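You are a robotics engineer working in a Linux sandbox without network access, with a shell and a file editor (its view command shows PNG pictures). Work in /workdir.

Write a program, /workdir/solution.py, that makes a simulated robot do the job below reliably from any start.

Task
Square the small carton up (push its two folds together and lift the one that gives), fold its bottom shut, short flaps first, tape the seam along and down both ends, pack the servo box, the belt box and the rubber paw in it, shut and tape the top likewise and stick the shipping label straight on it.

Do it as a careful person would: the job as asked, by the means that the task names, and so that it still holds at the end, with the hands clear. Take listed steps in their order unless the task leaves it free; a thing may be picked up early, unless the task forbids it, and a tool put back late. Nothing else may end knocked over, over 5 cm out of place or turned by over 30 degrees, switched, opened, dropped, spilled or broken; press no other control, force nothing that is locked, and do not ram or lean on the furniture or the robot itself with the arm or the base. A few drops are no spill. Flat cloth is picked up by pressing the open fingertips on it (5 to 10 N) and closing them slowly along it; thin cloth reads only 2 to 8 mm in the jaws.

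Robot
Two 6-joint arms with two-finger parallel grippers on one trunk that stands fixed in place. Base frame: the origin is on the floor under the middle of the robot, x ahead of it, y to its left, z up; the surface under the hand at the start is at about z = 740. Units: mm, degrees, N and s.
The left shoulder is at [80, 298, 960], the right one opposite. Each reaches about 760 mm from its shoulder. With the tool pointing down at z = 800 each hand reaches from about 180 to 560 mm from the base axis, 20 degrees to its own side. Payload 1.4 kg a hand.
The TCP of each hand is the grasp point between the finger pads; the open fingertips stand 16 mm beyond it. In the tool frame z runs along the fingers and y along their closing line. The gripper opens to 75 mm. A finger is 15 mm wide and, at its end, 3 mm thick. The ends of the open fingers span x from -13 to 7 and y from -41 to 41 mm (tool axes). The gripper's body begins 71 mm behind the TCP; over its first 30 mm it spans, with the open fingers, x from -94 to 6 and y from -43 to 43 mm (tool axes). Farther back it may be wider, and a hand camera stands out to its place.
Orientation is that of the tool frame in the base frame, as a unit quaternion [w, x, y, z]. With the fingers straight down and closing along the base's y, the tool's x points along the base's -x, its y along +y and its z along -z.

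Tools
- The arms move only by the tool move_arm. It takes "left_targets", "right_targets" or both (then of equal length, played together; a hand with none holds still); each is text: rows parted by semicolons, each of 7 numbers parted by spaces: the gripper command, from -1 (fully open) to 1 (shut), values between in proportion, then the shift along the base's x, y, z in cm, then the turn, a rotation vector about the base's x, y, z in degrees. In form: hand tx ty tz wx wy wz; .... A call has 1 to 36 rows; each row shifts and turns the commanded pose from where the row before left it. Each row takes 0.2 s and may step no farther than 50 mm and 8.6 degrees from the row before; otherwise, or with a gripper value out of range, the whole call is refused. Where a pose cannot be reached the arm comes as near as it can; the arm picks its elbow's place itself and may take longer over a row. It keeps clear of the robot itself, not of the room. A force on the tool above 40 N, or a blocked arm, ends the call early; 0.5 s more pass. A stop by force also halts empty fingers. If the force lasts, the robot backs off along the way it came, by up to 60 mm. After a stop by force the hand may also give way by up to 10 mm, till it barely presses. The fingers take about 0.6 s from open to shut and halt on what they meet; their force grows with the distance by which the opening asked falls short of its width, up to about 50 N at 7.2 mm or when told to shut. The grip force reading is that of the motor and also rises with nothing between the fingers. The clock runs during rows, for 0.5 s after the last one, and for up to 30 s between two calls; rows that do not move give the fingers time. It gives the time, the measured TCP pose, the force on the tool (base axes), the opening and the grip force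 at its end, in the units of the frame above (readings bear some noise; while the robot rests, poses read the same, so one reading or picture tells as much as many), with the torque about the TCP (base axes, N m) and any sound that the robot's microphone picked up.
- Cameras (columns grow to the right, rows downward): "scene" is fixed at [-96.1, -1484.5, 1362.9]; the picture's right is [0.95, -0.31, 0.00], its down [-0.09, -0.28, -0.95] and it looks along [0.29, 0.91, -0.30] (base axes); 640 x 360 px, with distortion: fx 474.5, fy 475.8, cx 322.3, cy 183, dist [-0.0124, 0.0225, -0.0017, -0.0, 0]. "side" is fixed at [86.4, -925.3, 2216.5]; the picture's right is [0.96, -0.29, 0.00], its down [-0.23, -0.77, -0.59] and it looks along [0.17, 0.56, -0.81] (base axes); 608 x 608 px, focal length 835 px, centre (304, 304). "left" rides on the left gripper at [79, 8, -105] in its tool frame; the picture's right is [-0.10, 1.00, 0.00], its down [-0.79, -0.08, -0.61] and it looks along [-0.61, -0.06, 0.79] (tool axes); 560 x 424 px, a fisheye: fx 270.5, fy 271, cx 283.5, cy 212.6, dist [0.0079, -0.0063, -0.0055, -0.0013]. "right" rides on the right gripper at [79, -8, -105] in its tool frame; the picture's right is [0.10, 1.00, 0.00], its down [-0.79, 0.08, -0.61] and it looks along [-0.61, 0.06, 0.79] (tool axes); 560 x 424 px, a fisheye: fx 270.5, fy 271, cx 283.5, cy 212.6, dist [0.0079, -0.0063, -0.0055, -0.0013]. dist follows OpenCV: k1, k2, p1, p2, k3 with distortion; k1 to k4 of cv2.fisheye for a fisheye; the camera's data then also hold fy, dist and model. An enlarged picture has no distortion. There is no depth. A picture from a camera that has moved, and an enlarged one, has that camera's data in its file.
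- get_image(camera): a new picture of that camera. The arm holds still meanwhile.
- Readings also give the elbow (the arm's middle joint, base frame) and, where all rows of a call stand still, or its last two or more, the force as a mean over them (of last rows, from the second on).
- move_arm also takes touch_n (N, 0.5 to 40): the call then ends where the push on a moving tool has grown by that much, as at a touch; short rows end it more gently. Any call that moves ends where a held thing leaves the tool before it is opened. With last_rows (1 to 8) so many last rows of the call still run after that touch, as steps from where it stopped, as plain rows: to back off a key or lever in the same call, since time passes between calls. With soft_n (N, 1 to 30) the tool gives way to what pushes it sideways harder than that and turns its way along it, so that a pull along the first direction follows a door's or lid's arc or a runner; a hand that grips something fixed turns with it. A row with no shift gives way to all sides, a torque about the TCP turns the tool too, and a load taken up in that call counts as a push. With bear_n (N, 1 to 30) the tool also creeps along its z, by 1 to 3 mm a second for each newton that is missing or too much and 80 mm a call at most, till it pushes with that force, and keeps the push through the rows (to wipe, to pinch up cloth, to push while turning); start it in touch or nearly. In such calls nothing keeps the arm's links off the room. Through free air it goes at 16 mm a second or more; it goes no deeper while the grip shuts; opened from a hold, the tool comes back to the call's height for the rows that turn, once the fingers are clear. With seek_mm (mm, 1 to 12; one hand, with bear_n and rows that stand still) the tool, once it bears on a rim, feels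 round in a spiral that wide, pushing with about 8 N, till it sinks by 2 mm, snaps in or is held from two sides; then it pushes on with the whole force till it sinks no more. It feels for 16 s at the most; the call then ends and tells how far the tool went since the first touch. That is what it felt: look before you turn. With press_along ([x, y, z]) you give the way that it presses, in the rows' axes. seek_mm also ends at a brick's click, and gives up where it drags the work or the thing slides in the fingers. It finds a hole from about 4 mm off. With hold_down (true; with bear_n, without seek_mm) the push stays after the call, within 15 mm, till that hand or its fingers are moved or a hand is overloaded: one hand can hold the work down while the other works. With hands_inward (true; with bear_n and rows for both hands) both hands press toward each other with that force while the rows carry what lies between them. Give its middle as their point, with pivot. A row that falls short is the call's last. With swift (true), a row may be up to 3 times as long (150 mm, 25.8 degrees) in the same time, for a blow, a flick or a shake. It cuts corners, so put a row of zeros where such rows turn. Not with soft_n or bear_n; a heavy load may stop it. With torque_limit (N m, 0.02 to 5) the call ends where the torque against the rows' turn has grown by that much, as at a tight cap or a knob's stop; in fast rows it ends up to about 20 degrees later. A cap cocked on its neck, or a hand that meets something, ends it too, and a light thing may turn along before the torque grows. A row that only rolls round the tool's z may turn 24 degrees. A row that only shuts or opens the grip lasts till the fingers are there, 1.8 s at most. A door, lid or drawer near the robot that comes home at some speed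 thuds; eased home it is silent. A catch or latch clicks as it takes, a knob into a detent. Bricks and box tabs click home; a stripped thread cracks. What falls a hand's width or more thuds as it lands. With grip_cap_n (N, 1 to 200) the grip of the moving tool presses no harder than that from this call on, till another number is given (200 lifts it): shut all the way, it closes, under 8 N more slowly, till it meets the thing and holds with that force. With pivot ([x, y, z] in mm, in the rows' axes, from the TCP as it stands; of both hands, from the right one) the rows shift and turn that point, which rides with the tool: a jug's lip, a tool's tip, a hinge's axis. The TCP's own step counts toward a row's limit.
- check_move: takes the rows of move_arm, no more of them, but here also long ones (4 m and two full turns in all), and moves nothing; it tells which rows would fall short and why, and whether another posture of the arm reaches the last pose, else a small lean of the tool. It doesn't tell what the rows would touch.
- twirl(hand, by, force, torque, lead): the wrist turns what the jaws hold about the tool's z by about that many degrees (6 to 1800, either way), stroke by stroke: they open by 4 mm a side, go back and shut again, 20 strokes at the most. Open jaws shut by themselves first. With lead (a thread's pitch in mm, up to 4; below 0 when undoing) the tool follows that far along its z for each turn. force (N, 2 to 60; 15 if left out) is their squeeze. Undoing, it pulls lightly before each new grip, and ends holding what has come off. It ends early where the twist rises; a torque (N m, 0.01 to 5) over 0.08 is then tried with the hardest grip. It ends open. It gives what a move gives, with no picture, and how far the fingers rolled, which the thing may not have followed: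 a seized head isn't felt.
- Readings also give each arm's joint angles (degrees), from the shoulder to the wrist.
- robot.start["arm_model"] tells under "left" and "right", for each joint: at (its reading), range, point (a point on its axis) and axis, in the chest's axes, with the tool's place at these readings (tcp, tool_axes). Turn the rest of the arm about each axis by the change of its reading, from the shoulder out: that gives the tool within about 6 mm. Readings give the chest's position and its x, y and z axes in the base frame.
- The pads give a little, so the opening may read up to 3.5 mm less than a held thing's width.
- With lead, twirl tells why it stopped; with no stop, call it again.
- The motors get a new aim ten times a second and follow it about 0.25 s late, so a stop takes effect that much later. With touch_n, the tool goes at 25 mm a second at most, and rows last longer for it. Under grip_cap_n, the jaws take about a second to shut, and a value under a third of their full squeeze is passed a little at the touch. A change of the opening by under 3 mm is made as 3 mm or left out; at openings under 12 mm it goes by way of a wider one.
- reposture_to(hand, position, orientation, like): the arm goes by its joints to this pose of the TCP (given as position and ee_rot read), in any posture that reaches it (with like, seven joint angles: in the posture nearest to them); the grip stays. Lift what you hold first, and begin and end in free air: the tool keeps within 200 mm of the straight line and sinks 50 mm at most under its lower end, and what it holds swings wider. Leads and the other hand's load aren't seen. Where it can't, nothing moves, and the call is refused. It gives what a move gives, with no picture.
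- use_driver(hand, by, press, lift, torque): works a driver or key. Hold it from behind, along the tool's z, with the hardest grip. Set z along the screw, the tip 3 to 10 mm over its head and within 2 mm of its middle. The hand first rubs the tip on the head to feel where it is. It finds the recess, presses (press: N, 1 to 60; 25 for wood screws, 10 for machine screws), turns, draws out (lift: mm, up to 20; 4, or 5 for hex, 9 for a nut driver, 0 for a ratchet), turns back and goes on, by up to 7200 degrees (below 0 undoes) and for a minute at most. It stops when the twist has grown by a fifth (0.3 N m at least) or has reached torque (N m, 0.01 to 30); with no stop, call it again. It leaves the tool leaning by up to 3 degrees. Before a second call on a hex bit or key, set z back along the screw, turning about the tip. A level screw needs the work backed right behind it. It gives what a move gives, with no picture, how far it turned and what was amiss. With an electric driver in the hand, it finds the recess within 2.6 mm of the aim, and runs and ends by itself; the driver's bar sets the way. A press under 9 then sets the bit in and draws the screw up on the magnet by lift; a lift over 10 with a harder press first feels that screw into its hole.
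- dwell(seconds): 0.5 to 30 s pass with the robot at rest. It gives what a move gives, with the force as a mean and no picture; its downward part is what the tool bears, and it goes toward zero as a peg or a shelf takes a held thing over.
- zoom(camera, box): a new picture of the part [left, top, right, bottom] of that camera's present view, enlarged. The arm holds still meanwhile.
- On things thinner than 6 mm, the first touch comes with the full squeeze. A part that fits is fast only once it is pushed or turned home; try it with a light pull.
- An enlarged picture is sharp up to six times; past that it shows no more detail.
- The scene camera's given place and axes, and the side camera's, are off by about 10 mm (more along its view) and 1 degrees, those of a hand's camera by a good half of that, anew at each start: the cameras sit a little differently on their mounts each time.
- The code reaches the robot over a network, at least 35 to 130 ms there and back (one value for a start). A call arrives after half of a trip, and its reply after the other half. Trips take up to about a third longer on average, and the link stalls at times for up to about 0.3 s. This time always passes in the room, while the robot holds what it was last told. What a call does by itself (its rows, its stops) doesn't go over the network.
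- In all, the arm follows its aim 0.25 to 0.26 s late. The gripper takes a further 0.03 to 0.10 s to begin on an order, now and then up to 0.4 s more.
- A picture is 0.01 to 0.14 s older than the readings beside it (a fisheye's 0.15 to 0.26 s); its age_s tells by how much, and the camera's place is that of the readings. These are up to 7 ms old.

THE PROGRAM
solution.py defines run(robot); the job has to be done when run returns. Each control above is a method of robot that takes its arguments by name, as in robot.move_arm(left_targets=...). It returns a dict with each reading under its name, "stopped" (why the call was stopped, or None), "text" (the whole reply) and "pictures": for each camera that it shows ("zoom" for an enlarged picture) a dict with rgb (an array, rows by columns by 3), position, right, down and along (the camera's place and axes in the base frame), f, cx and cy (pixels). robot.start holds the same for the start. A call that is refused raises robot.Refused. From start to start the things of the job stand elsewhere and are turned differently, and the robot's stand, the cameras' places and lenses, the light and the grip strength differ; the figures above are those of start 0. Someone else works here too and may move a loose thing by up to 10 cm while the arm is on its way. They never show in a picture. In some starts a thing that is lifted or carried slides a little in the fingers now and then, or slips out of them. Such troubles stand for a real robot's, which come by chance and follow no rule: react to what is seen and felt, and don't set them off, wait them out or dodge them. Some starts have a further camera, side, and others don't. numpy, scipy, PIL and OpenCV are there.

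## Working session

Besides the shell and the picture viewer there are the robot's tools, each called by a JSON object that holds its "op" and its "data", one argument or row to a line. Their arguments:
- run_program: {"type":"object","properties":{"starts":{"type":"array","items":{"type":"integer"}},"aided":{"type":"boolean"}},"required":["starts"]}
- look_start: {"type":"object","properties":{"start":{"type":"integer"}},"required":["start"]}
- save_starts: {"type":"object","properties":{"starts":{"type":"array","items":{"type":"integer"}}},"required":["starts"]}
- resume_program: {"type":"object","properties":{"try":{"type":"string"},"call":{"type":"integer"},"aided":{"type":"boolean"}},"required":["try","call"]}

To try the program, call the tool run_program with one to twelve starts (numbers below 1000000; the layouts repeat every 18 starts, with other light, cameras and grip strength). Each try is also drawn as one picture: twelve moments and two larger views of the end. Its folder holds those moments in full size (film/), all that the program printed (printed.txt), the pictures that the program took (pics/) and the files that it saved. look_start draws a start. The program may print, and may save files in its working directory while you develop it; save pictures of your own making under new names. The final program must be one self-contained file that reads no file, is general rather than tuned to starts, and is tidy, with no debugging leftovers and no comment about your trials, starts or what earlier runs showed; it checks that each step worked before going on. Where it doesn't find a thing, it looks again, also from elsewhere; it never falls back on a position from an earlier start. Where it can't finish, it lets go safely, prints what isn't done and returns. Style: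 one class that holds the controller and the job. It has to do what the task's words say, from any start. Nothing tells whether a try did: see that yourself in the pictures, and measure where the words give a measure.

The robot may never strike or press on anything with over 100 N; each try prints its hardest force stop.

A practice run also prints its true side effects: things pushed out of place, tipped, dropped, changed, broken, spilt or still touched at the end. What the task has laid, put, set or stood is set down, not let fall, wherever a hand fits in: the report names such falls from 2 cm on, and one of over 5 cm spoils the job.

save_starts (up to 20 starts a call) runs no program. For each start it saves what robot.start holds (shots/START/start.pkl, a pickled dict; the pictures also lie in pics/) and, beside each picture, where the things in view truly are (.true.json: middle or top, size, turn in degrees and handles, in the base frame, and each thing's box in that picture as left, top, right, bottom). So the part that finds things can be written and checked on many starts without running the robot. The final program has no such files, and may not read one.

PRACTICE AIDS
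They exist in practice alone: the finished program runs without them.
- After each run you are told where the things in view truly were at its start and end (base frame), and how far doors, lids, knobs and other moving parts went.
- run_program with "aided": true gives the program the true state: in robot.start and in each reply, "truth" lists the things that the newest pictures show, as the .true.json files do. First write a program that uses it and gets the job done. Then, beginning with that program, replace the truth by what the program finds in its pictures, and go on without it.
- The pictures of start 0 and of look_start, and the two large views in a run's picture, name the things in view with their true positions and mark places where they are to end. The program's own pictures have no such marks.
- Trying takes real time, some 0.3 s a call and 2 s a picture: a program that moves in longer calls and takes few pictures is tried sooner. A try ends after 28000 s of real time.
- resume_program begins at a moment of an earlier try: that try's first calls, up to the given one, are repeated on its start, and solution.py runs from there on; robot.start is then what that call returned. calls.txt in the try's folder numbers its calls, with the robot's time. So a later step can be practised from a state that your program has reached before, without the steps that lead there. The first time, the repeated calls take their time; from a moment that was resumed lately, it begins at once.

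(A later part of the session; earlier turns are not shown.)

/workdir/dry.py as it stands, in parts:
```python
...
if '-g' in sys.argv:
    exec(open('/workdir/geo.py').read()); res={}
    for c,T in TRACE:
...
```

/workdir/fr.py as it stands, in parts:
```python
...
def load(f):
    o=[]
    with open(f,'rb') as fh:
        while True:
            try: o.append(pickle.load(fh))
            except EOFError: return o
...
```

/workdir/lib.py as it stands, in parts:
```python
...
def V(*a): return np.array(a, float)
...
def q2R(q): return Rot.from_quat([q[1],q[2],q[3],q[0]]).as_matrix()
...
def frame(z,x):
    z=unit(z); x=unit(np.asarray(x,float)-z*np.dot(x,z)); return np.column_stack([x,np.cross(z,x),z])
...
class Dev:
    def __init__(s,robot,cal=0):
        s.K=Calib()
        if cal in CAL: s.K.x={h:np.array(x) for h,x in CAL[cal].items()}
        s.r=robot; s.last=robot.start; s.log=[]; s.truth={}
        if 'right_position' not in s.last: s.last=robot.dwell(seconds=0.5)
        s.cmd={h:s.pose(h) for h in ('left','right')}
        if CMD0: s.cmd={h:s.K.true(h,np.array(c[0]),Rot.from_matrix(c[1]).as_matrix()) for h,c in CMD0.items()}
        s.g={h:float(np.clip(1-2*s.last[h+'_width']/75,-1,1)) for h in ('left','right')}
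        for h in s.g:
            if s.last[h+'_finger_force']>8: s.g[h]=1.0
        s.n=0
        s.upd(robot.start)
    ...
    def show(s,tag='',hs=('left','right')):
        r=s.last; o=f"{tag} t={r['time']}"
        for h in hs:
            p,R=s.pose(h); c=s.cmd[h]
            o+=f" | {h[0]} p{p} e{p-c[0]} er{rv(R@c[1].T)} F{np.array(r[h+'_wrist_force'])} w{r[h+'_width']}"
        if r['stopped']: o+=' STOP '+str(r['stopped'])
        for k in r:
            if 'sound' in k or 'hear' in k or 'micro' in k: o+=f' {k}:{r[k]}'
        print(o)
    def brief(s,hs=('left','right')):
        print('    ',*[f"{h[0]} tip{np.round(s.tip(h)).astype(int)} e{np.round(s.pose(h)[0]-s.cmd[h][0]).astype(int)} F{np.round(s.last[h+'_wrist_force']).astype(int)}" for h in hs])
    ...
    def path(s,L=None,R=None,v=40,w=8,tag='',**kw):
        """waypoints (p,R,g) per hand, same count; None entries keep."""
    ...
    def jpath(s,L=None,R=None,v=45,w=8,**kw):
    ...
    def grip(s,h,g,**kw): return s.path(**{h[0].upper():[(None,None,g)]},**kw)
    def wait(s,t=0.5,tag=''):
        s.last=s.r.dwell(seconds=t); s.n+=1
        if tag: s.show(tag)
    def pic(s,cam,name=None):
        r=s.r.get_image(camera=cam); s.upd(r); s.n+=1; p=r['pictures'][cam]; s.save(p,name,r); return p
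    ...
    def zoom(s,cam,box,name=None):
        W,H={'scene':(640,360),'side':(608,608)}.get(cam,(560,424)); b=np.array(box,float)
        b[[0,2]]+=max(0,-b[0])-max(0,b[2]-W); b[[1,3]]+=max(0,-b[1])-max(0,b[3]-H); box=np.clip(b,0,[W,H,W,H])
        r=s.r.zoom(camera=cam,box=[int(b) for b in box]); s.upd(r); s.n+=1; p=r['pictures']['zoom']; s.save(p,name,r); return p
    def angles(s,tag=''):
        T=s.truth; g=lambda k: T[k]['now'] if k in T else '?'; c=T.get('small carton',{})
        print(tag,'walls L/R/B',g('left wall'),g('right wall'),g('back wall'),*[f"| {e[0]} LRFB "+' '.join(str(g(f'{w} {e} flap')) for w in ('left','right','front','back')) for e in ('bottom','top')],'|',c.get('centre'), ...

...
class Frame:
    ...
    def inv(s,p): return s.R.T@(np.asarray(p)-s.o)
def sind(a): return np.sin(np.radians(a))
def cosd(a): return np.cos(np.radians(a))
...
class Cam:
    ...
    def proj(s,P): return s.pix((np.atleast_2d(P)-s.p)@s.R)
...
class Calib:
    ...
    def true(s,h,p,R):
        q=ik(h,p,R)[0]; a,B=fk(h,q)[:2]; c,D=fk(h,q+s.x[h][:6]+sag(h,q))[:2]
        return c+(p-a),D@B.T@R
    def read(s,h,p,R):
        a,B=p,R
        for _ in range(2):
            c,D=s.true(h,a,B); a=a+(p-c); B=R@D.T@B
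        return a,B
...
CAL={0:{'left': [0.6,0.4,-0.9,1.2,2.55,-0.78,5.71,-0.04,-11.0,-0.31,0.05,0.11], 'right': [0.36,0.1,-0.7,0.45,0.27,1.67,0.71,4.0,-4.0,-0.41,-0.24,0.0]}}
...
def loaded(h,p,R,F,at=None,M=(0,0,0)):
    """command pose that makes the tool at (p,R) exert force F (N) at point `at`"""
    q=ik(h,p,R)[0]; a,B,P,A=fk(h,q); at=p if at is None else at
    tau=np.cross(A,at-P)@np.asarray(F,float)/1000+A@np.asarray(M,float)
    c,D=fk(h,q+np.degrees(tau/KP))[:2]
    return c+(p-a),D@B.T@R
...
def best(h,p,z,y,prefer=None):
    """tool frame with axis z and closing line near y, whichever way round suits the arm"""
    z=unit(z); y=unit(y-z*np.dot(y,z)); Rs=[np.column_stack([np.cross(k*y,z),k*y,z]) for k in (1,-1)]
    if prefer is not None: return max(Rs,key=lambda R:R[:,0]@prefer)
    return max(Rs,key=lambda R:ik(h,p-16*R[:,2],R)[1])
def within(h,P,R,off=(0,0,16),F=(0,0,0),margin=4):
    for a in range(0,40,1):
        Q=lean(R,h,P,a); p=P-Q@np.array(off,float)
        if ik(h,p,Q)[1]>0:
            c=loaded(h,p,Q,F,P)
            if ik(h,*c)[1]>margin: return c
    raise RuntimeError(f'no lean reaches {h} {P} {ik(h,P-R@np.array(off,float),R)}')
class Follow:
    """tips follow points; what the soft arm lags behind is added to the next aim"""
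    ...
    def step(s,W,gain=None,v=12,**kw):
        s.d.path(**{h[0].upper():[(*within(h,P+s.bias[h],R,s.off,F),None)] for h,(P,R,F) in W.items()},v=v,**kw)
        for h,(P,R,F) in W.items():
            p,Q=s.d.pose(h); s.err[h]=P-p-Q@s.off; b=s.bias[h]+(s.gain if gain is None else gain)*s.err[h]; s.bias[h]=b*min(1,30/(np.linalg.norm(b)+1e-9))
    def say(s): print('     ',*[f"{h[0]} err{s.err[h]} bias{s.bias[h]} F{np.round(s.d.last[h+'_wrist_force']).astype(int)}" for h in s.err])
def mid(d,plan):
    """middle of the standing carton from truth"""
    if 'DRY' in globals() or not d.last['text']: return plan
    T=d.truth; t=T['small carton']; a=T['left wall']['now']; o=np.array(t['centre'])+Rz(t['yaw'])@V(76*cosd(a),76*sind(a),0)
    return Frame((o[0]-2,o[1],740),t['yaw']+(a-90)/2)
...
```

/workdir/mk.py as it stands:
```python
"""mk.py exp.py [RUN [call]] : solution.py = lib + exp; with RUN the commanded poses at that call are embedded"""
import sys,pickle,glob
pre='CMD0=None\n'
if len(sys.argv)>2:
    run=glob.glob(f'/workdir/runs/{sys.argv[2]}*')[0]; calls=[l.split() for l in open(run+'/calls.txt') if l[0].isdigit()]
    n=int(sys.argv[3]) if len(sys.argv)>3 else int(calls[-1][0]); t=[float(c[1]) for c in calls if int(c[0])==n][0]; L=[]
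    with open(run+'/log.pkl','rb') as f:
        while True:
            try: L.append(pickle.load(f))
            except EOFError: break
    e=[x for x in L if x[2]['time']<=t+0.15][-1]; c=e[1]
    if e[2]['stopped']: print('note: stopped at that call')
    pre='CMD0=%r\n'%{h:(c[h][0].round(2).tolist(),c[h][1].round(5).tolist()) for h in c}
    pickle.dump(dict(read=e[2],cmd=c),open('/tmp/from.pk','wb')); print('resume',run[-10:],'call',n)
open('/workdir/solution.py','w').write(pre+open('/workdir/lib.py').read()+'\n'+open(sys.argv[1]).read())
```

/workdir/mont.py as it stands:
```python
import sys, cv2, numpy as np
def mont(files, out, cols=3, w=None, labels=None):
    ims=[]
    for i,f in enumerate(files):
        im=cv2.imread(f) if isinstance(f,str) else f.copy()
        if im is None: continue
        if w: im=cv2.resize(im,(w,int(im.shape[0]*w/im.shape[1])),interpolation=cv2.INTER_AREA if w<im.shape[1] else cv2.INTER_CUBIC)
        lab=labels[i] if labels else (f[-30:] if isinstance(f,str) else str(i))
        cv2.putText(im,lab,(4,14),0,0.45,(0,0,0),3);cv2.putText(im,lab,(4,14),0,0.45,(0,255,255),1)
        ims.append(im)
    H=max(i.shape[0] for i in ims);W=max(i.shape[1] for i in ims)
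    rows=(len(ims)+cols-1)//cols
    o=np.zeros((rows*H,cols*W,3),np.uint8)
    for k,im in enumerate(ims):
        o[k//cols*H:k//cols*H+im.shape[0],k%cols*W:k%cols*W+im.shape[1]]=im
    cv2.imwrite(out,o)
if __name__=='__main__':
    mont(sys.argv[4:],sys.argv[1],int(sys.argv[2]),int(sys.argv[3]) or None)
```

{"op": "resume_program", "data": {
  "try": "036_start0",
  "call": 81,
  "aided": true
}}

```text
start 0: the program ran to its end; ended at 220 s after 65 calls; force stops 0; side effects: parcel front bottom is still touched; picture: runs/040_start0/film.png
truly, at the start (base frame, mm): small carton middle [419.0, -71.0, 742.0], turned -84.0 degrees; servo box middle [389.0, 236.0, 764.0], turned 114.0 degrees; small carton inside top [377.0, -75.0, 818.0], turned -84.0 degrees; belt box middle [294.0, 255.0, 761.0], turned 109.0 degrees; rubber paw middle [350.0, 333.0, 764.0], turned -69.0 degrees; shipping label middle [541.0, 209.0, 815.0], turned -98.0 degrees; order board middle [335.0, 271.0, 744.0], turned 111.0 degrees; small carton left bottom flap middle [334.0, -45.0, 748.0], turned to 0.0 degrees (shut 90.0, open 0.0); small carton front bottom flap middle [333.0, -80.0, 742.0], turned to 0.0 degrees (shut 90.0, open 0.0); small carton left wall middle [416.0, -36.0, 748.0], turned to 2.0 degrees (shut 90.0, open 0.0); small carton back bottom flap middle [348.0, -229.0, 751.0], turned to 0.0 degrees (shut 90.0, open 0.0); label feeder middle [567.0, 205.0, 777.0], turned -98.0 degrees; small carton right bottom flap middle [356.0, -264.0, 744.0], turned to -0.0 degrees (shut 90.0, open 0.0); small carton back wall middle [434.0, -221.0, 751.0], turned to 178.0 degrees (shut 90.0, open 0.0); small carton left top flap middle [498.0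, -28.0, 748.0], turned to 0.0 degrees (shut 90.0, open 0.0); small carton front top flap middle [505.0, -63.0, 742.0], turned to 0.0 degrees (shut 90.0, open 0.0)
truly, at the end (base frame, mm): small carton middle [315.0, -111.0, 864.0], turned -55.0 degrees; servo box middle [389.0, 236.0, 764.0], turned 114.0 degrees; belt box middle [294.0, 255.0, 761.0], turned 109.0 degrees; rubber paw middle [350.0, 333.0, 764.0], turned -69.0 degrees; shipping label middle [541.0, 209.0, 815.0], turned -98.0 degrees; small carton left bottom flap middle [335.0, -10.0, 908.0], turned to 90.0 degrees (shut 90.0, open 0.0); small carton left wall middle [315.0, 22.0, 864.0], turned to 87.4 degrees (shut 90.0, open 0.0); small carton front bottom flap middle [346.0, -89.0, 912.0], turned to 90.3 degrees (shut 90.0, open 0.0); small carton back bottom flap middle [440.0, -31.0, 950.0], turned to 7.4 degrees (shut 90.0, open 0.0); small carton back wall middle [444.0, -28.0, 864.0], turned to 92.6 degrees (shut 90.0, open 0.0); small carton left top flap middle [315.0, 22.0, 781.0], turned to 0.0 degrees (shut 90.0, open 0.0); small carton right bottom flap middle [423.0, -129.0, 908.0], turned to 90.0 degrees (shut 90.0, open 0.0); small carton front top flap middle [318.0, -109.0, 778.0], turned to 5.7 degrees (shut 90.0, open 0.0); small carton back top flap middle [442.0, -29.0, 778.0], turned to 2.7 degrees (shut 90.0, open 0.0); small carton right wall middle [444.0, -161.0, 864.0], turned to 87.4 degrees (shut 90.0, open 0.0); red tape gun middle [402.0, -502.0, 769.0], turned 8.0 degrees
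truly, parts that move: small carton left bottom flap turns from 90 (shut) to 0 (open) degrees: 0 at the start, -1.3 to 146.9 on the way, 90 at the end; small carton front bottom flap turns from 90 (shut) to 0 (open) degrees: 0 at the start, -2.8 to 90.3 on the way, 90.3 at the end; small carton left wall turns from 90 (shut) to 0 (open) degrees: 2 at the start, 2 to 89.3 on the way, 87.4 at the end; small carton back bottom flap turns from 90 (shut) to 0 (open) degrees: 0 at the start, -2.8 to 20.6 on the way, 7.4 at the end; small carton right bottom flap turns from 90 (shut) to 0 (open) degrees: -0 at the start, -0.9 to 151.8 on the way, 90 at the end; small carton back wall turns from 90 (shut) to 0 (open) degrees: 178 at the start, 90.7 to 178 on the way, 92.6 at the end; small carton left top flap turns from 90 (shut) to 0 (open) degrees: 0 at the start, 0 to 0 on the way, 0 at the end; small carton front top flap turns from 90 (shut) to 0 (open) degrees: 0 at the start, 0 to 17.9 on the way, 5.7 at the end
RFB 84.8 87.2 13.3 12.8 | t LRFB 0.0 -0.1 6.3 0.2 | [351.0, -85.0, 864.0] -60.0 90 call 39
      l err[5.6 2.2 0.6] bias[ 1.8  2.  -1.1] F[8 1 2] r err[-1.8  3.8 -0. ] bias[ 1.5  4.1 -1.5] F[-6 -4  1]
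l30 walls L/R/B 89.1 89.1 90.9 | b LRFB 85.5 87.2 27.7 17.0 | t LRFB 0.0 -0.1 5.9 0.9 | [352.0, -86.0, 864.0] -60.0 90 call 41
      l err[-4.  -2.1  0.9] bias[-0.2  0.9 -0.7] F[10  1  6] r err[-2.4  3.5  1.7] bias[ 0.3  5.8 -0.7] F[-3 -4  4]
l45 walls L/R/B 89.3 89.3 90.7 | b LRFB 87.1 87.2 45.6 20.6 | t LRFB 0.0 -0.1 8.4 -1.6 | [349.0, -88.0, 863.0] -60.0 90 call 43
      l err[-7.7 -4.9 -3. ] bias[-4.  -1.5 -2.2] F[8 4 5] r err[-0.1  3.8  4.8] bias[0.2 7.7 1.7] F[-2 -4  5]
l60 walls L/R/B 89.2 89.2 90.8 | b LRFB 88.4 87.7 64.8 19.5 | t LRFB 0.0 -0.1 13.1 -3.5 | [343.0, -91.0, 862.0] -60.0 89 call 45
      l err[-14.6  -7.4   0.4] bias[-11.4  -5.2  -2. ] F[7 2 6] r err[6.1 6.2 9.6] bias[ 3.3 10.8  6.5] F[-2 -3  6]
l75 walls L/R/B 89.1 89.1 90.9 | b LRFB 89.4 89.3 84.4 15.8 | t LRFB 0.0 -0.1 17.2 -2.9 | [337.0, -95.0, 861.0] -60.0 89 call 47
      l err[-18.9  -9.   -0.7] bias[-20.8  -9.7  -2.3] F[7 3 5] r err[13.5  9.3 14.6] bias[10.  15.5 13.8] F[-2 -4  6]
l85 walls L/R/B 88.8 88.8 91.2 | b LRFB 90.0 90.0 90.3 17.7 | t LRFB 0.0 -0.1 17.9 -2.5 | [336.0, -95.0, 860.0] -60.0 89 call 49
      l err[-20.4  -8.6  -5. ] bias[-27.1 -12.2  -4.2] F[10  2  8] r err[13.6  7.6 12.5] bias[15.6 17.8 18.5] F[-6 -6  7]
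lx walls L/R/B 87.4 87.4 92.6 | b LRFB 89.0 88.1 51.0 7.5 | t LRFB 0.0 -0.1 7.7 -1.1 | [308.0, -118.0, 863.0] -54.0 90 call 54
h222 walls L/R/B 87.4 87.4 92.6 | b LRFB 89.0 88.1 51.0 7.5 | t LRFB 0.0 -0.1 7.7 -1.1 | [308.0, -118.0, 863.0] -54.0 90 call 57
      l err[ 0.8  2.7 -4.5] bias[ 0.4  1.3 -2.2] F[0 0 0]
h205 walls L/R/B 87.4 87.4 92.6 | b LRFB 88.9 88.1 59.1 7.5 | t LRFB 0.0 -0.1 7.0 -0.1 | [308.0, -117.0, 864.0] -54.0 90 call 59
      l err[ 8.4 -7.4  5.9] bias[ 4.6 -2.4  0.7] F[ 2 -1  4]
h190 walls L/R/B 87.4 87.4 92.6 | b LRFB 89.4 88.6 80.0 7.5 | t LRFB 0.0 -0.1 8.3 0.4 | [310.0, -115.0, 863.0] -54.0 90 call 61
      l err[ 8.2 -8.6  8.9] bias[ 8.7 -6.7  5.1] F[1 0 5]
h180 walls L/R/B 87.4 87.4 92.6 | b LRFB 90.0 90.0 90.3 7.4 | t LRFB 0.0 -0.1 6.6 1.9 | [314.0, -112.0, 864.0] -55.0 90 call 63
      l err[10.6 -7.9  8. ] bias[ 14.  -10.7   9.1] F[-2  2  8]
h177 walls L/R/B 87.4 87.4 92.6 | b LRFB 90.0 90.0 90.3 7.4 | t LRFB 0.0 -0.1 5.7 2.7 | [315.0, -111.0, 864.0] -55.0 90 call 65
      l err[11.8 -7.2  5.5] bias[ 19.9 -14.3  11.9] F[-2  2 10]
```

```bash
cd /workdir && head -14 runs/040_start0/printed.txt | cut -c1-200; python3 mont.py v/a.png 3 520 runs/040_start0/{s148,s160,sx,l15,l30,l45}.png
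```

```text
a0 walls L/R/B 84.0 84.0 96.0 | b LRFB -1.3 -0.9 0.6 0.6 | t LRFB 0.0 ? 4.1 0.3 | [338.0, -13.0, 864.0] -85.0 90 call 4
s148 walls L/R/B 87.4 87.4 92.6 | b LRFB 138.3 140.6 -1.5 -1.5 | t LRFB 0.0 -0.1 11.1 0.3 | [329.0, -19.0, 863.0] -85.0 90 call 18
      l err[-1.  0. -0.] bias[ -5.   -1.8 -11.9] F[ 1 -2  3] r err[ 0.2 -0.9 -0.4] bias[-1.8  3.3 -6.2] F[0 2 3]
s160 walls L/R/B 87.1 87.1 92.9 | b LRFB 146.5 151.4 -1.5 -1.5 | t LRFB 0.0 -0.1 11.1 0.3 | [329.0, -19.0, 863.0] -85.0 90 call 20
      l err[-0.4  2.8 -0.9] bias[ -5.2  -0.4 -12.3] F[ 1 -3  3] r err[ 0.4 -1.9 -0.6] bias[-1.6  2.4 -6.5] F[0 3 2]
sx walls L/R/B 87.4 87.4 92.6 | b LRFB 84.6 90.8 -1.4 -1.4 | t LRFB 0.0 -0.1 7.0 0.3 | [332.0, -20.0, 864.0] -85.0 90 call 27
2.6
a1 walls L/R/B 87.4 87.4 92.6 | b LRFB 84.5 87.3 0.3 -1.4 | t LRFB 0.0 -0.1 6.3 0.3 | [352.0, -80.0, 864.0] -62.0 90 call 34
[418.7 -47.4 740. ]
l15 walls L/R/B 88.3 88.3 91.7 | b LRFB 84.8 87.2 13.3 12.8 | t LRFB 0.0 -0.1 6.3 0.2 | [351.0, -85.0, 864.0] -60.0 90 call 39
      l err[5.6 2.2 0.6] bias[ 1.8  2.  -1.1] F[8 1 2] r err[-1.8  3.8 -0. ] bias[ 1.5  4.1 -1.5] F[-6 -4  1]
l30 walls L/R/B 89.1 89.1 90.9 | b LRFB 85.5 87.2 27.7 17.0 | t LRFB 0.0 -0.1 5.9 0.9 | [352.0, -86.0, 864.0] -60.0 90 call 41
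      l err[-4.  -2.1  0.9] bias[-0.2  0.9 -0.7] F[10  1  6] r err[-2.4  3.5  1.7] bias[ 0.3  5.8 -0.7] F[-3 -4  4]
l45 walls L/R/B 89.3 89.3 90.7 | b LRFB 87.1 87.2 45.6 20.6 | t LRFB 0.0 -0.1 8.4 -1.6 | [349.0, -88.0, 863.0] -60.0 90 call 43
```

View /workdir/v/a.png

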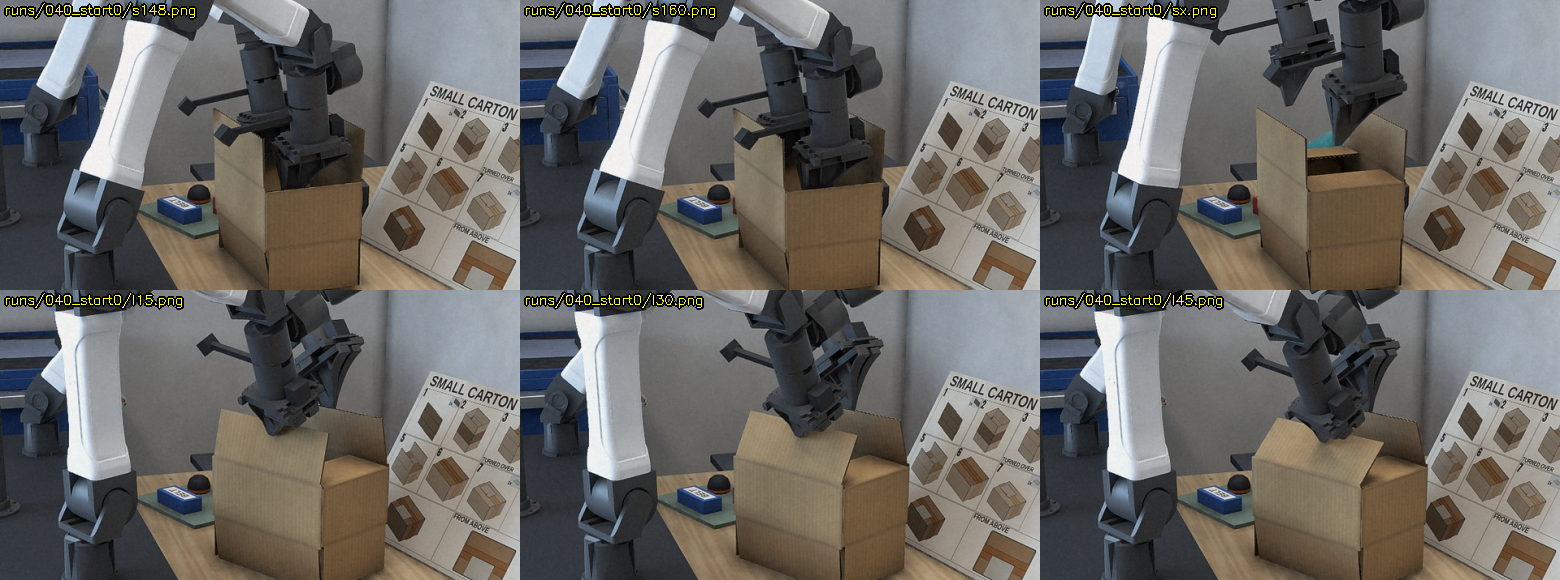

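```bash
cd /workdir && cat > ov.py <<'EOF'
"""ov.py files.pkl... : overlay hand outlines (from readings) on saved pictures -> v/a.png"""
exec(open('/workdir/geo.py').read())
import sys
K=Calib(); K.x={h:np.array(x) for h,x in CAL[0].items()}; out=[]
for n in sys.argv[1:]:
    o=pickle.load(open(n,'rb')); c=Cam(o['pic']); im=c.rgb[:,:,::-1].copy(); k=780/im.shape[1]; im=cv2.resize(im,None,fx=k,fy=k,interpolation=cv2.INTER_CUBIC)
    im=(255*(im/255.)**0.7).astype(np.uint8)
    for h,col in (('left',(0,255,0)),('right',(0,0,255))):
        p,R=K.true(h,np.array(o['read'][h+'_position']),q2R(o['read'][h+'_ee_rot'])); w=o['read'][h+'_width']/2
        for sg in (1,-1):
            P=np.array([(7,sg*w,-71),(7,sg*w,16),(-4,sg*w,16),(-94,sg*w,-71)])@R.T+p
            cv2.polylines(im,[(c.proj(P)*k).astype(np.int32)],True,col,1)
    cv2.putText(im,n.split('/')[-1],(3,16),0,0.6,(0,255,255),1); out.append(im)
H=max(i.shape[0] for i in out); out=[np.pad(i,((0,H-i.shape[0]),(0,0),(0,0))) for i in out]; out+=[out[0]*0]*(len(out)%2)
cv2.imwrite('/workdir/v/a.png',np.vstack([np.hstack(out[i:i+2]) for i in range(0,len(out),2)]))
EOF
python3 ov.py runs/040_start0/{l15,l45,l75,lx}.pkl
```

```text
(no output)
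```

View /workdir/v/a.png

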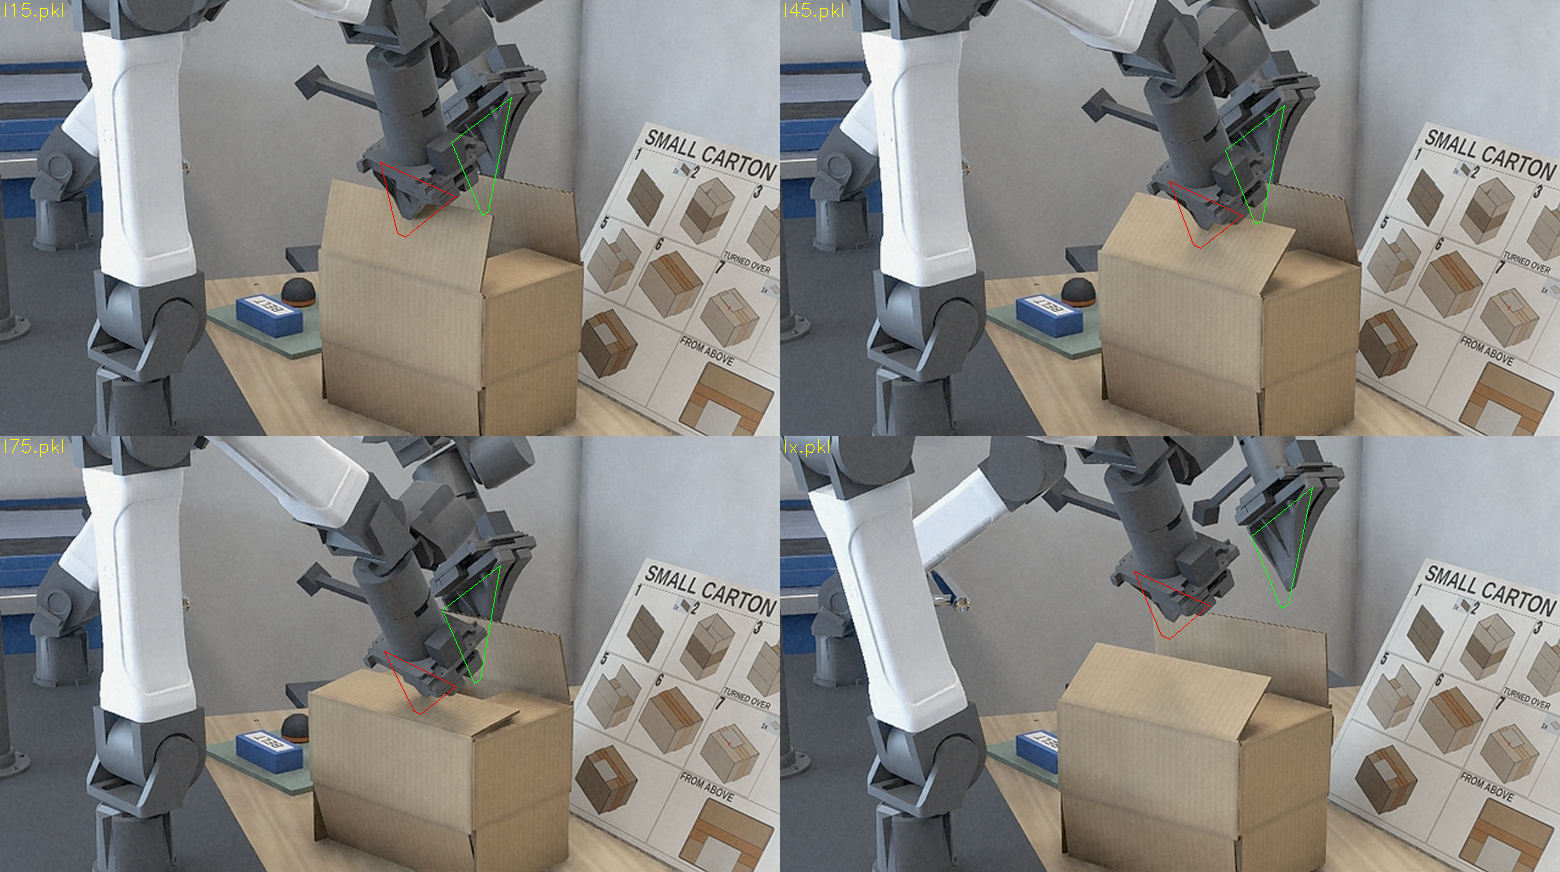

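```bash
cd /workdir && cat > t.py <<'EOF'
exec(open('geo.py').read())
K=Calib(); K.x={h:np.array(x) for h,x in CAL[0].items()}
for n in ('l15','l30','l45','l60','l75','l85'):
    o=pickle.load(open(f'runs/040_start0/{n}.pkl','rb')); T={t['name'].replace('small carton ',''):t for t in o['truth']}
    c=(np.array(T['small carton']['centre'])+T['back wall']['centre'])/2; B=Frame((*c[:2],740),T['small carton']['yaw'])
    print(n,B.o,'flap',B.inv(T['back bottom flap']['centre']),T['back bottom flap']['now'],B.inv(T['front bottom flap']['centre']),T['front bottom flap']['now'])
    for h in ('left','right'):
        p,R=K.true(h,np.array(o['read'][h+'_position']),q2R(o['read'][h+'_ee_rot']))
        print('   ',h,B.inv(p+16*R[:,2]),'z',(B.R.T@R[:,2]*100).round(),'y',(B.R.T@R[:,1]*100).round(),'F',B.R.T@o['read'][h+'_wrist_force'],o['read'][h+'_width'])
EOF
python3 t.py
```

```text
l15 [418.5 -48.5 740. ] flap [  2.5  67.3 209. ] 12.8 [ -2.1 -68.6 209. ] 13.3
    left [  2.1  62.  223.9] z [ 57.  -8. -82.] y [  8. 100.  -5.] F [2.8 7.3 2.3] 0.0
    right [ -0.6 -66.9 224.6] z [-12.  40. -91.] y [12. 91. 39.] F [ 0.5 -7.1  1.4] 0.0
l30 [419.5 -49.  740. ] flap [  1.   65.8 209. ] 17.0 [ -1.5 -58.6 206. ] 27.7
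    left [  1.5  58.8 219.6] z [ 57.  -9. -82.] y [  8. 100.  -5.] F [4.  9.1 6. ] 0.0
    right [ -0.7 -53.8 218.9] z [-10.  46. -88.] y [13. 88. 45.] F [ 1.9 -4.7  4.4] 0.0
l45 [416.  -50.5 740. ] flap [  1.1  62.9 208. ] 20.6 [ -0.8 -50.4 198. ] 45.6
    left [  0.7  55.6 216.3] z [ 58. -10. -81.] y [ 9. 99. -5.] F [0.3 8.6 5.2] 0.0
    right [ -0.5 -40.7 208.5] z [ -9.  51. -85.] y [15. 85. 50.] F [ 1.9 -3.9  5.1] 0.0
l60 [410. -54. 740.] flap [  2.   63.5 208. ] 19.5 [ -0.8 -43.4 187. ] 64.8
    left [  1.4  60.6 202.9] z [ 58. -10. -81.] y [ 9. 99. -5.] F [1.4 7.  5.6] 0.0
    right [ -1.  -31.  193.7] z [ -7.  54. -84.] y [15. 84. 53.] F [ 1.4 -2.8  6.1] 0.0
l75 [404.5 -57.5 740. ] flap [  1.   64.7 209. ] 15.8 [ -1.7 -40.  173. ] 84.4
    left [  1.5  65.3 192. ] z [ 58.  -9. -81.] y [ 9. 99. -4.] F [1.  7.3 4.8] 0.0
    right [ -1.9 -26.1 176.7] z [ -6.  56. -82.] y [16. 82. 55.] F [ 2.1 -3.9  6.5] 0.0
l85 [403. -58. 740.] flap [  2.   63.5 208. ] 17.7 [ -1.  -39.8 169. ] 90.3
    left [  2.8  65.5 187.6] z [ 60.  -7. -80.] y [  9. 100.  -2.] F [3.2 9.4 8. ] 0.0
    right [ -3.  -21.3 170.1] z [ -6.  56. -83.] y [15. 82. 55.] F [ 2.3 -8.6  7. ] 0.0
```

```bash
cd /workdir && cat >> lib.py <<'EOF'
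def crease(d,B,side,zh=173,top=80,psi=55,look=None):
    """left hand pinches the corner of a long flap and rolls it inward; side=-1 near, +1 far"""
    u=B.d(0,-side,0); X=B.d(1,0,0); H=B.p(-88,75*side,zh)
    def pose(a,back=0,F=0,M=0,g=None):
        rad=sind(a)*u+cosd(a)*Z; N=cosd(a)*u-sind(a)*Z; z=sind(psi)*X-cosd(psi)*rad; R=frame(z,-X*cosd(psi)-rad*sind(psi))
        return (*loaded('left',H+54*rad-2*N-back*z,R,-F*Z,H,M*np.cross(Z,u)),g)
    d.jpath(L=[pose(0,65,g=-0.1)]); d.path(L=[pose(0)],v=12); d.grip('left',1); print('pinch',d.last['left_width'])
    d.path(L=[pose(0,0,6)]+[pose(a,0,6,0.35) for a in np.linspace(8,top,10)],v=10,w=5); d.wait(1.5)
    if look: look(f'c{side}'); d.brief(['left'])
    d.path(L=[pose(a,0,2,0.1) for a in np.linspace(top-10,45,4)],v=10,w=6); d.grip('left',0.3); d.path(L=[pose(45,65)],v=12)
EOF
cat > e.py <<'EOF'
def run(robot):
    d=Dev(robot); d.pic('scene')
    def look(n,w=120):
        d.zoom('scene',[320-w,160-w*0.56,320+w,160+w*0.56],n); d.angles(n)
    B1=Frame((419,-47,740),-61); B=mid(d,B1)
    d.jpath(R=[(V(280,-380,1000),frame(V(0.2,0,-1),V(0,1,0)),-0.6)])
    crease(d,B,-1,look=look); look('a'); B=mid(d,B1); crease(d,B,1,look=look); look('b'); B=mid(d,B1)
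    R=best('left',B.p(-60,0,230),B.d(0.55,0,-1),B.d(0,1,0),B.d(-1,0,0))
    d.jpath(L=[(*within('left',B.p(-190,0,270),R),-1),(*within('left',B.p(-70,0,255),R),-1)]); f=Follow(d,gain=0.4)
    for z,F,g in ((222,0,-1),(205,6,-1),(190,10,-0.6),(180,13,0),(177,15,0.2)):
        d.g['left']=g; f.step({'left':(B.p(-70,0,z),R,-F*Z)}); look(f'h{z}'); f.say()
EOF
python3 mk.py e.py 040 115 && python3 dry.py 0 040_start0/a1.pkl -g
```

```text
resume 040_start0 call 115
dry ok, t=46
call: armgap lowL lowR marginL marginR beam
0: 207 182 182 22 5 65 | 1: 307 182 182 27 17 65 | 2: 265 182 182 44 17 65 | 3: 273 182 182 45 17 65 | 4: 275 139 182 9 17 65 | 5: 332 149 182 10 17 65 | 6: 322 182 182 30 17 65 | 7: 328 182 182 23 17 65 | 8: 363 182 182 27 17 65 | 9: 369 182 182 50 17 65 | 10: 374 182 182 54 17 65 | 11: 318 126 182 11 17 55 | 12: 307 136 182 15 17 65 | 13: 308 182 182 34 17 65 | 14: 310 182 182 27 17 65 | 15: 258 182 182 30 17 65 | 16: 258 182 182 35 17 65 | 17: 261 182 182 41 17 65 | 18: 276 162 182 41 17 65 | 19: 284 152 182 38 17 65 | 20: 287 145 182 38 17 65
```

{"op": "resume_program", "data": {
  "try": "040_start0",
  "call": 115,
  "aided": true
}}

```text
start 0: the program ran to its end; ended at 239 s after 33 calls; force stops 0; side effects: parcel is still touched; parcel left bottom is still touched; parcel front bottom is still touched; picture: runs/041_start0/film.png
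truly, at the start (base frame, mm): small carton middle [419.0, -71.0, 742.0], turned -84.0 degrees; servo box middle [389.0, 236.0, 764.0], turned 114.0 degrees; small carton inside top [377.0, -75.0, 818.0], turned -84.0 degrees; belt box middle [294.0, 255.0, 761.0], turned 109.0 degrees; rubber paw middle [350.0, 333.0, 764.0], turned -69.0 degrees; shipping label middle [541.0, 209.0, 815.0], turned -98.0 degrees; order board middle [335.0, 271.0, 744.0], turned 111.0 degrees; small carton left bottom flap middle [334.0, -45.0, 748.0], turned to 0.0 degrees (shut 90.0, open 0.0); small carton front bottom flap middle [333.0, -80.0, 742.0], turned to 0.0 degrees (shut 90.0, open 0.0); small carton left wall middle [416.0, -36.0, 748.0], turned to 2.0 degrees (shut 90.0, open 0.0); small carton back bottom flap middle [348.0, -229.0, 751.0], turned to 0.0 degrees (shut 90.0, open 0.0); label feeder middle [567.0, 205.0, 777.0], turned -98.0 degrees; small carton right bottom flap middle [356.0, -264.0, 744.0], turned to -0.0 degrees (shut 90.0, open 0.0); small carton back wall middle [434.0, -221.0, 751.0], turned to 178.0 degrees (shut 90.0, open 0.0); small carton left top flap middle [498.0, -28.0, 748.0], turned to 0.0 degrees (shut 90.0, open 0.0); small carton front top flap middle [505.0, -63.0, 742.0], turned to 0.0 degrees (shut 90.0, open 0.0)
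truly, at the end (base frame, mm): small carton middle [447.0, -71.0, 864.0], turned -78.0 degrees; servo box middle [389.0, 236.0, 764.0], turned 114.0 degrees; belt box middle [294.0, 255.0, 761.0], turned 109.0 degrees; rubber paw middle [350.0, 333.0, 764.0], turned -69.0 degrees; shipping label middle [541.0, 209.0, 815.0], turned -98.0 degrees; small carton left bottom flap middle [507.0, 16.0, 903.0], turned to 97.0 degrees (shut 90.0, open 0.0); small carton front bottom flap middle [463.0, -68.0, 947.0], turned to 24.6 degrees (shut 90.0, open 0.0); small carton left wall middle [500.0, 54.0, 864.0], turned to 89.4 degrees (shut 90.0, open 0.0); small carton back bottom flap middle [582.0, -44.0, 946.0], turned to 26.0 degrees (shut 90.0, open 0.0); small carton left top flap middle [500.0, 53.0, 781.0], turned to 1.4 degrees (shut 90.0, open 0.0); small carton right bottom flap middle [538.0, -128.0, 910.0], turned to 86.6 degrees (shut 90.0, open 0.0); small carton front top flap middle [446.0, -71.0, 778.0], turned to -1.7 degrees (shut 90.0, open 0.0); small carton back wall middle [598.0, -41.0, 864.0], turned to 90.6 degrees (shut 90.0, open 0.0); small carton right wall middle [545.0, -165.0, 864.0], turned to 89.4 degrees (shut 90.0, open 0.0); small carton back top flap middle [595.0, -42.0, 778.0], turned to 5.2 degrees (shut 90.0, open 0.0); small carton right top flap middle [545.0, -166.0, 781.0], turned to -0.1 degrees (shut 90.0, open 0.0)
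truly, parts that move: small carton left bottom flap turns from 90 (shut) to 0 (open) degrees: 0 at the start, -1.3 to 146.9 on the way, 97 at the end; small carton front bottom flap turns from 90 (shut) to 0 (open) degrees: 0 at the start, -2.8 to 50.8 on the way, 24.6 at the end; small carton left wall turns from 90 (shut) to 0 (open) degrees: 2 at the start, 2 to 91.9 on the way, 89.4 at the end; small carton back bottom flap turns from 90 (shut) to 0 (open) degrees: 0 at the start, -2.8 to 49.4 on the way, 26 at the end; small carton right bottom flap turns from 90 (shut) to 0 (open) degrees: -0 at the start, -0.9 to 151.8 on the way, 86.6 at the end; small carton back wall turns from 90 (shut) to 0 (open) degrees: 178 at the start, 88.1 to 178 on the way, 90.6 at the end; small carton left top flap turns from 90 (shut) to 0 (open) degrees: 0 at the start, 0 to 1.4 on the way, 1.4 at the end; small carton front top flap turns from 90 (shut) to 0 (open) degrees: 0 at the start, -1.7 to 11.1 on the way, -1.7 at the end
pinch 2.6
c-1 walls L/R/B 90.2 90.2 89.8 | b LRFB 86.8 87.2 50.8 -1.5 | t LRFB 0.0 -0.1 6.1 3.2 | [380.0, -101.0, 915.0] -61.0 105 call 8
     l tip[387   4 964] e[29 -2 59] F[ 1  5 15]
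a walls L/R/B 87.5 87.5 92.5 | b LRFB 88.1 87.0 27.5 -1.3 | t LRFB 0.0 -0.1 6.1 1.5 | [341.0, -65.0, 864.0] -72.0 90 call 12
pinch 2.6
c1 walls L/R/B 88.8 88.8 91.1 | b LRFB 86.0 87.8 27.6 49.4 | t LRFB 0.0 -0.1 7.7 0.9 | [386.0, -88.0, 856.0] -77.0 59 call 18
     l tip[409  13 968] e[  1 -31  90] F[-6 -1 11]
b walls L/R/B 88.3 88.8 91.7 | b LRFB 87.0 87.0 26.4 26.3 | t LRFB 1.4 -0.1 3.0 0.9 | [418.0, -95.0, 856.0] -68.0 70 call 22
h222 walls L/R/B 88.4 88.4 91.6 | b LRFB 86.7 86.6 26.4 26.1 | t LRFB 1.4 -0.1 1.4 1.4 | [437.0, -75.0, 864.0] -76.0 90 call 25
      l err[ 0.9  1.8 -2.1] bias[ 0.3  0.7 -0.8] F[ 5 -2  1]
h205 walls L/R/B 88.4 88.4 91.6 | b LRFB 86.7 86.6 26.4 26.1 | t LRFB 1.4 -0.1 1.4 1.4 | [437.0, -75.0, 864.0] -76.0 90 call 27
      l err[13.1 -8.1 14.9] bias[ 5.6 -2.6  5.1] F[2 0 1]
h190 walls L/R/B 88.4 88.4 91.6 | b LRFB 86.7 86.6 26.4 26.1 | t LRFB 1.4 -0.1 1.1 1.5 | [438.0, -75.0, 864.0] -76.0 90 call 29
      l err[ 16.4 -11.7  18. ] bias[12.1 -7.2 12.3] F[-2  0  2]
h180 walls L/R/B 89.2 89.2 90.8 | b LRFB 93.4 86.6 26.4 26.0 | t LRFB 1.4 -0.1 -0.4 2.9 | [443.0, -72.0, 864.0] -78.0 90 call 31
      l err[ 19.3 -11.3  13.1] bias[ 19.9 -11.8  17.6] F[-7  4  5]
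h177 walls L/R/B 89.4 89.4 90.6 | b LRFB 97.0 86.6 24.6 26.0 | t LRFB 1.4 -0.1 -1.7 5.2 | [447.0, -71.0, 864.0] -78.0 90 call 33
      l err[ 20.2 -10.3  12.8] bias[ 21.3 -12.1  17.3] F[-7  4  7]
```

```bash
cd /workdir && python3 mont.py v/a.png 3 520 runs/041_start0/{c-1,a,c1}.png
```

```text
(no output)
```

View /workdir/v/a.png

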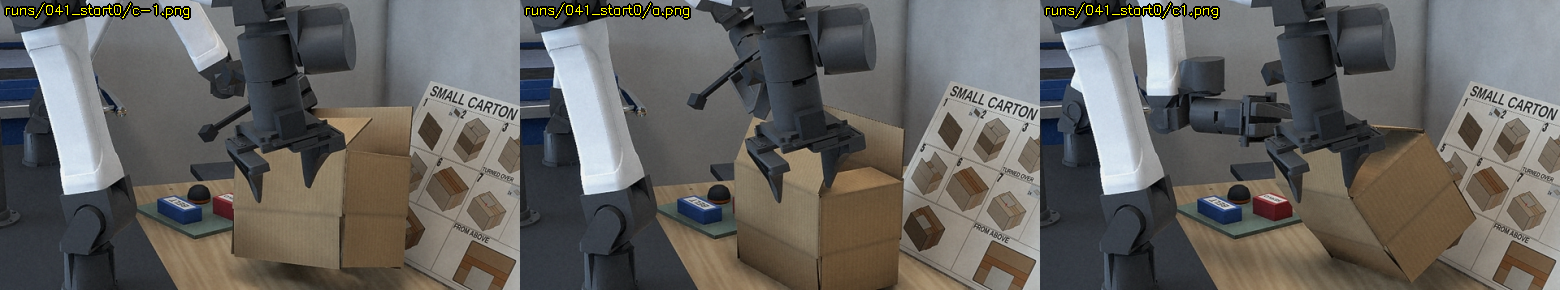

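```bash
cd /workdir && ls runs/041_start0/film; python3 - <<'EOF'
exec(open('/workdir/geo.py').read())
K=Calib(); K.x={h:np.array(x) for h,x in CAL[0].items()}
for n in ('c-1','c1'):
    o=pickle.load(open(f'/workdir/runs/041_start0/{n}.pkl','rb')); T={t['name'].replace('small carton ',''):t for t in o['truth']}
    p,R=K.true('left',np.array(o['read']['left_position']),q2R(o['read']['left_ee_rot']))
    print(n,p,(R*100).round().T,o['read']['left_moment'],o['read']['left_joint angles'])
    for k,t in T.items():
        if 'flap' in k or 'wall' in k or 'carton' in k: print('   ',k,t['centre'],t.get('yaw'),t.get('tilt'),t.get('now'))
EOF
python3 ov.py runs/041_start0/{c-1,c1}.pkl
```

```text
00_147s.png
01_156s.png
02_165s.png
03_175s.png
04_185s.png
05_186s.png
06_186s.png
07_197s.png
08_208s.png
09_222s.png
10_234s.png
11_239s.png
c-1 [387.5  20.1 964.6] [[ -91.    5.  -41.]
 [  41.    4.  -91.]
 [  -3. -100.   -5.]] [1.39, -1.0, 0.28] [16.7, 28.1, 0.0, 122.8, -51.7, 13.2, 56.2]
    small carton [380.0, -101.0, 915.0] -61.0 105 None
    left bottom flap [417.0, 9.0, 927.0] None None 86.8
    front bottom flap [416.0, -68.0, 976.0] None None 50.8
    left wall [392.0, 29.0, 876.0] None None 90.2
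    back bottom flap [525.0, -10.0, 957.0] None None -1.5
    back wall [512.0, -34.0, 876.0] None None 89.8
    right bottom flap [488.0, -118.0, 952.0] None None 87.2
    left top flap [380.0, 6.0, 797.0] None None 0.0
    front top flap [371.0, -123.0, 832.0] None None 6.1
    right wall [500.0, -164.0, 915.0] None None 90.2
    back top flap [498.0, -59.0, 794.0] None None 3.2
c1 [398.1  24.5 967. ] [[ 69.  69. -22.]
 [ 13.  18.  98.]
 [ 71. -70.   3.]] [-0.19, 0.9, 0.01] [44.3, 19.9, 0.0, 155.0, -88.6, 87.5, -76.7]
    small carton [386.0, -88.0, 856.0] -77.0 59 None
    left bottom flap [407.0, 3.0, 924.0] None None 86.0
    back bottom flap [448.0, -55.0, 983.0] None None 49.4
    left wall [424.0, 39.0, 878.0] None None 88.8
    front bottom flap [356.0, -82.0, 934.0] None None 27.6
    back wall [511.0, -49.0, 937.0] None None 91.1
    right bottom flap [441.0, -138.0, 947.0] None None 87.8
    left top flap [469.0, 38.0, 809.0] None None 0.0
    back top flap [558.0, -50.0, 864.0] None None 0.9
    right wall [473.0, -176.0, 915.0] None None 88.8
    front top flap [437.0, -88.0, 787.0] None None 7.7
```

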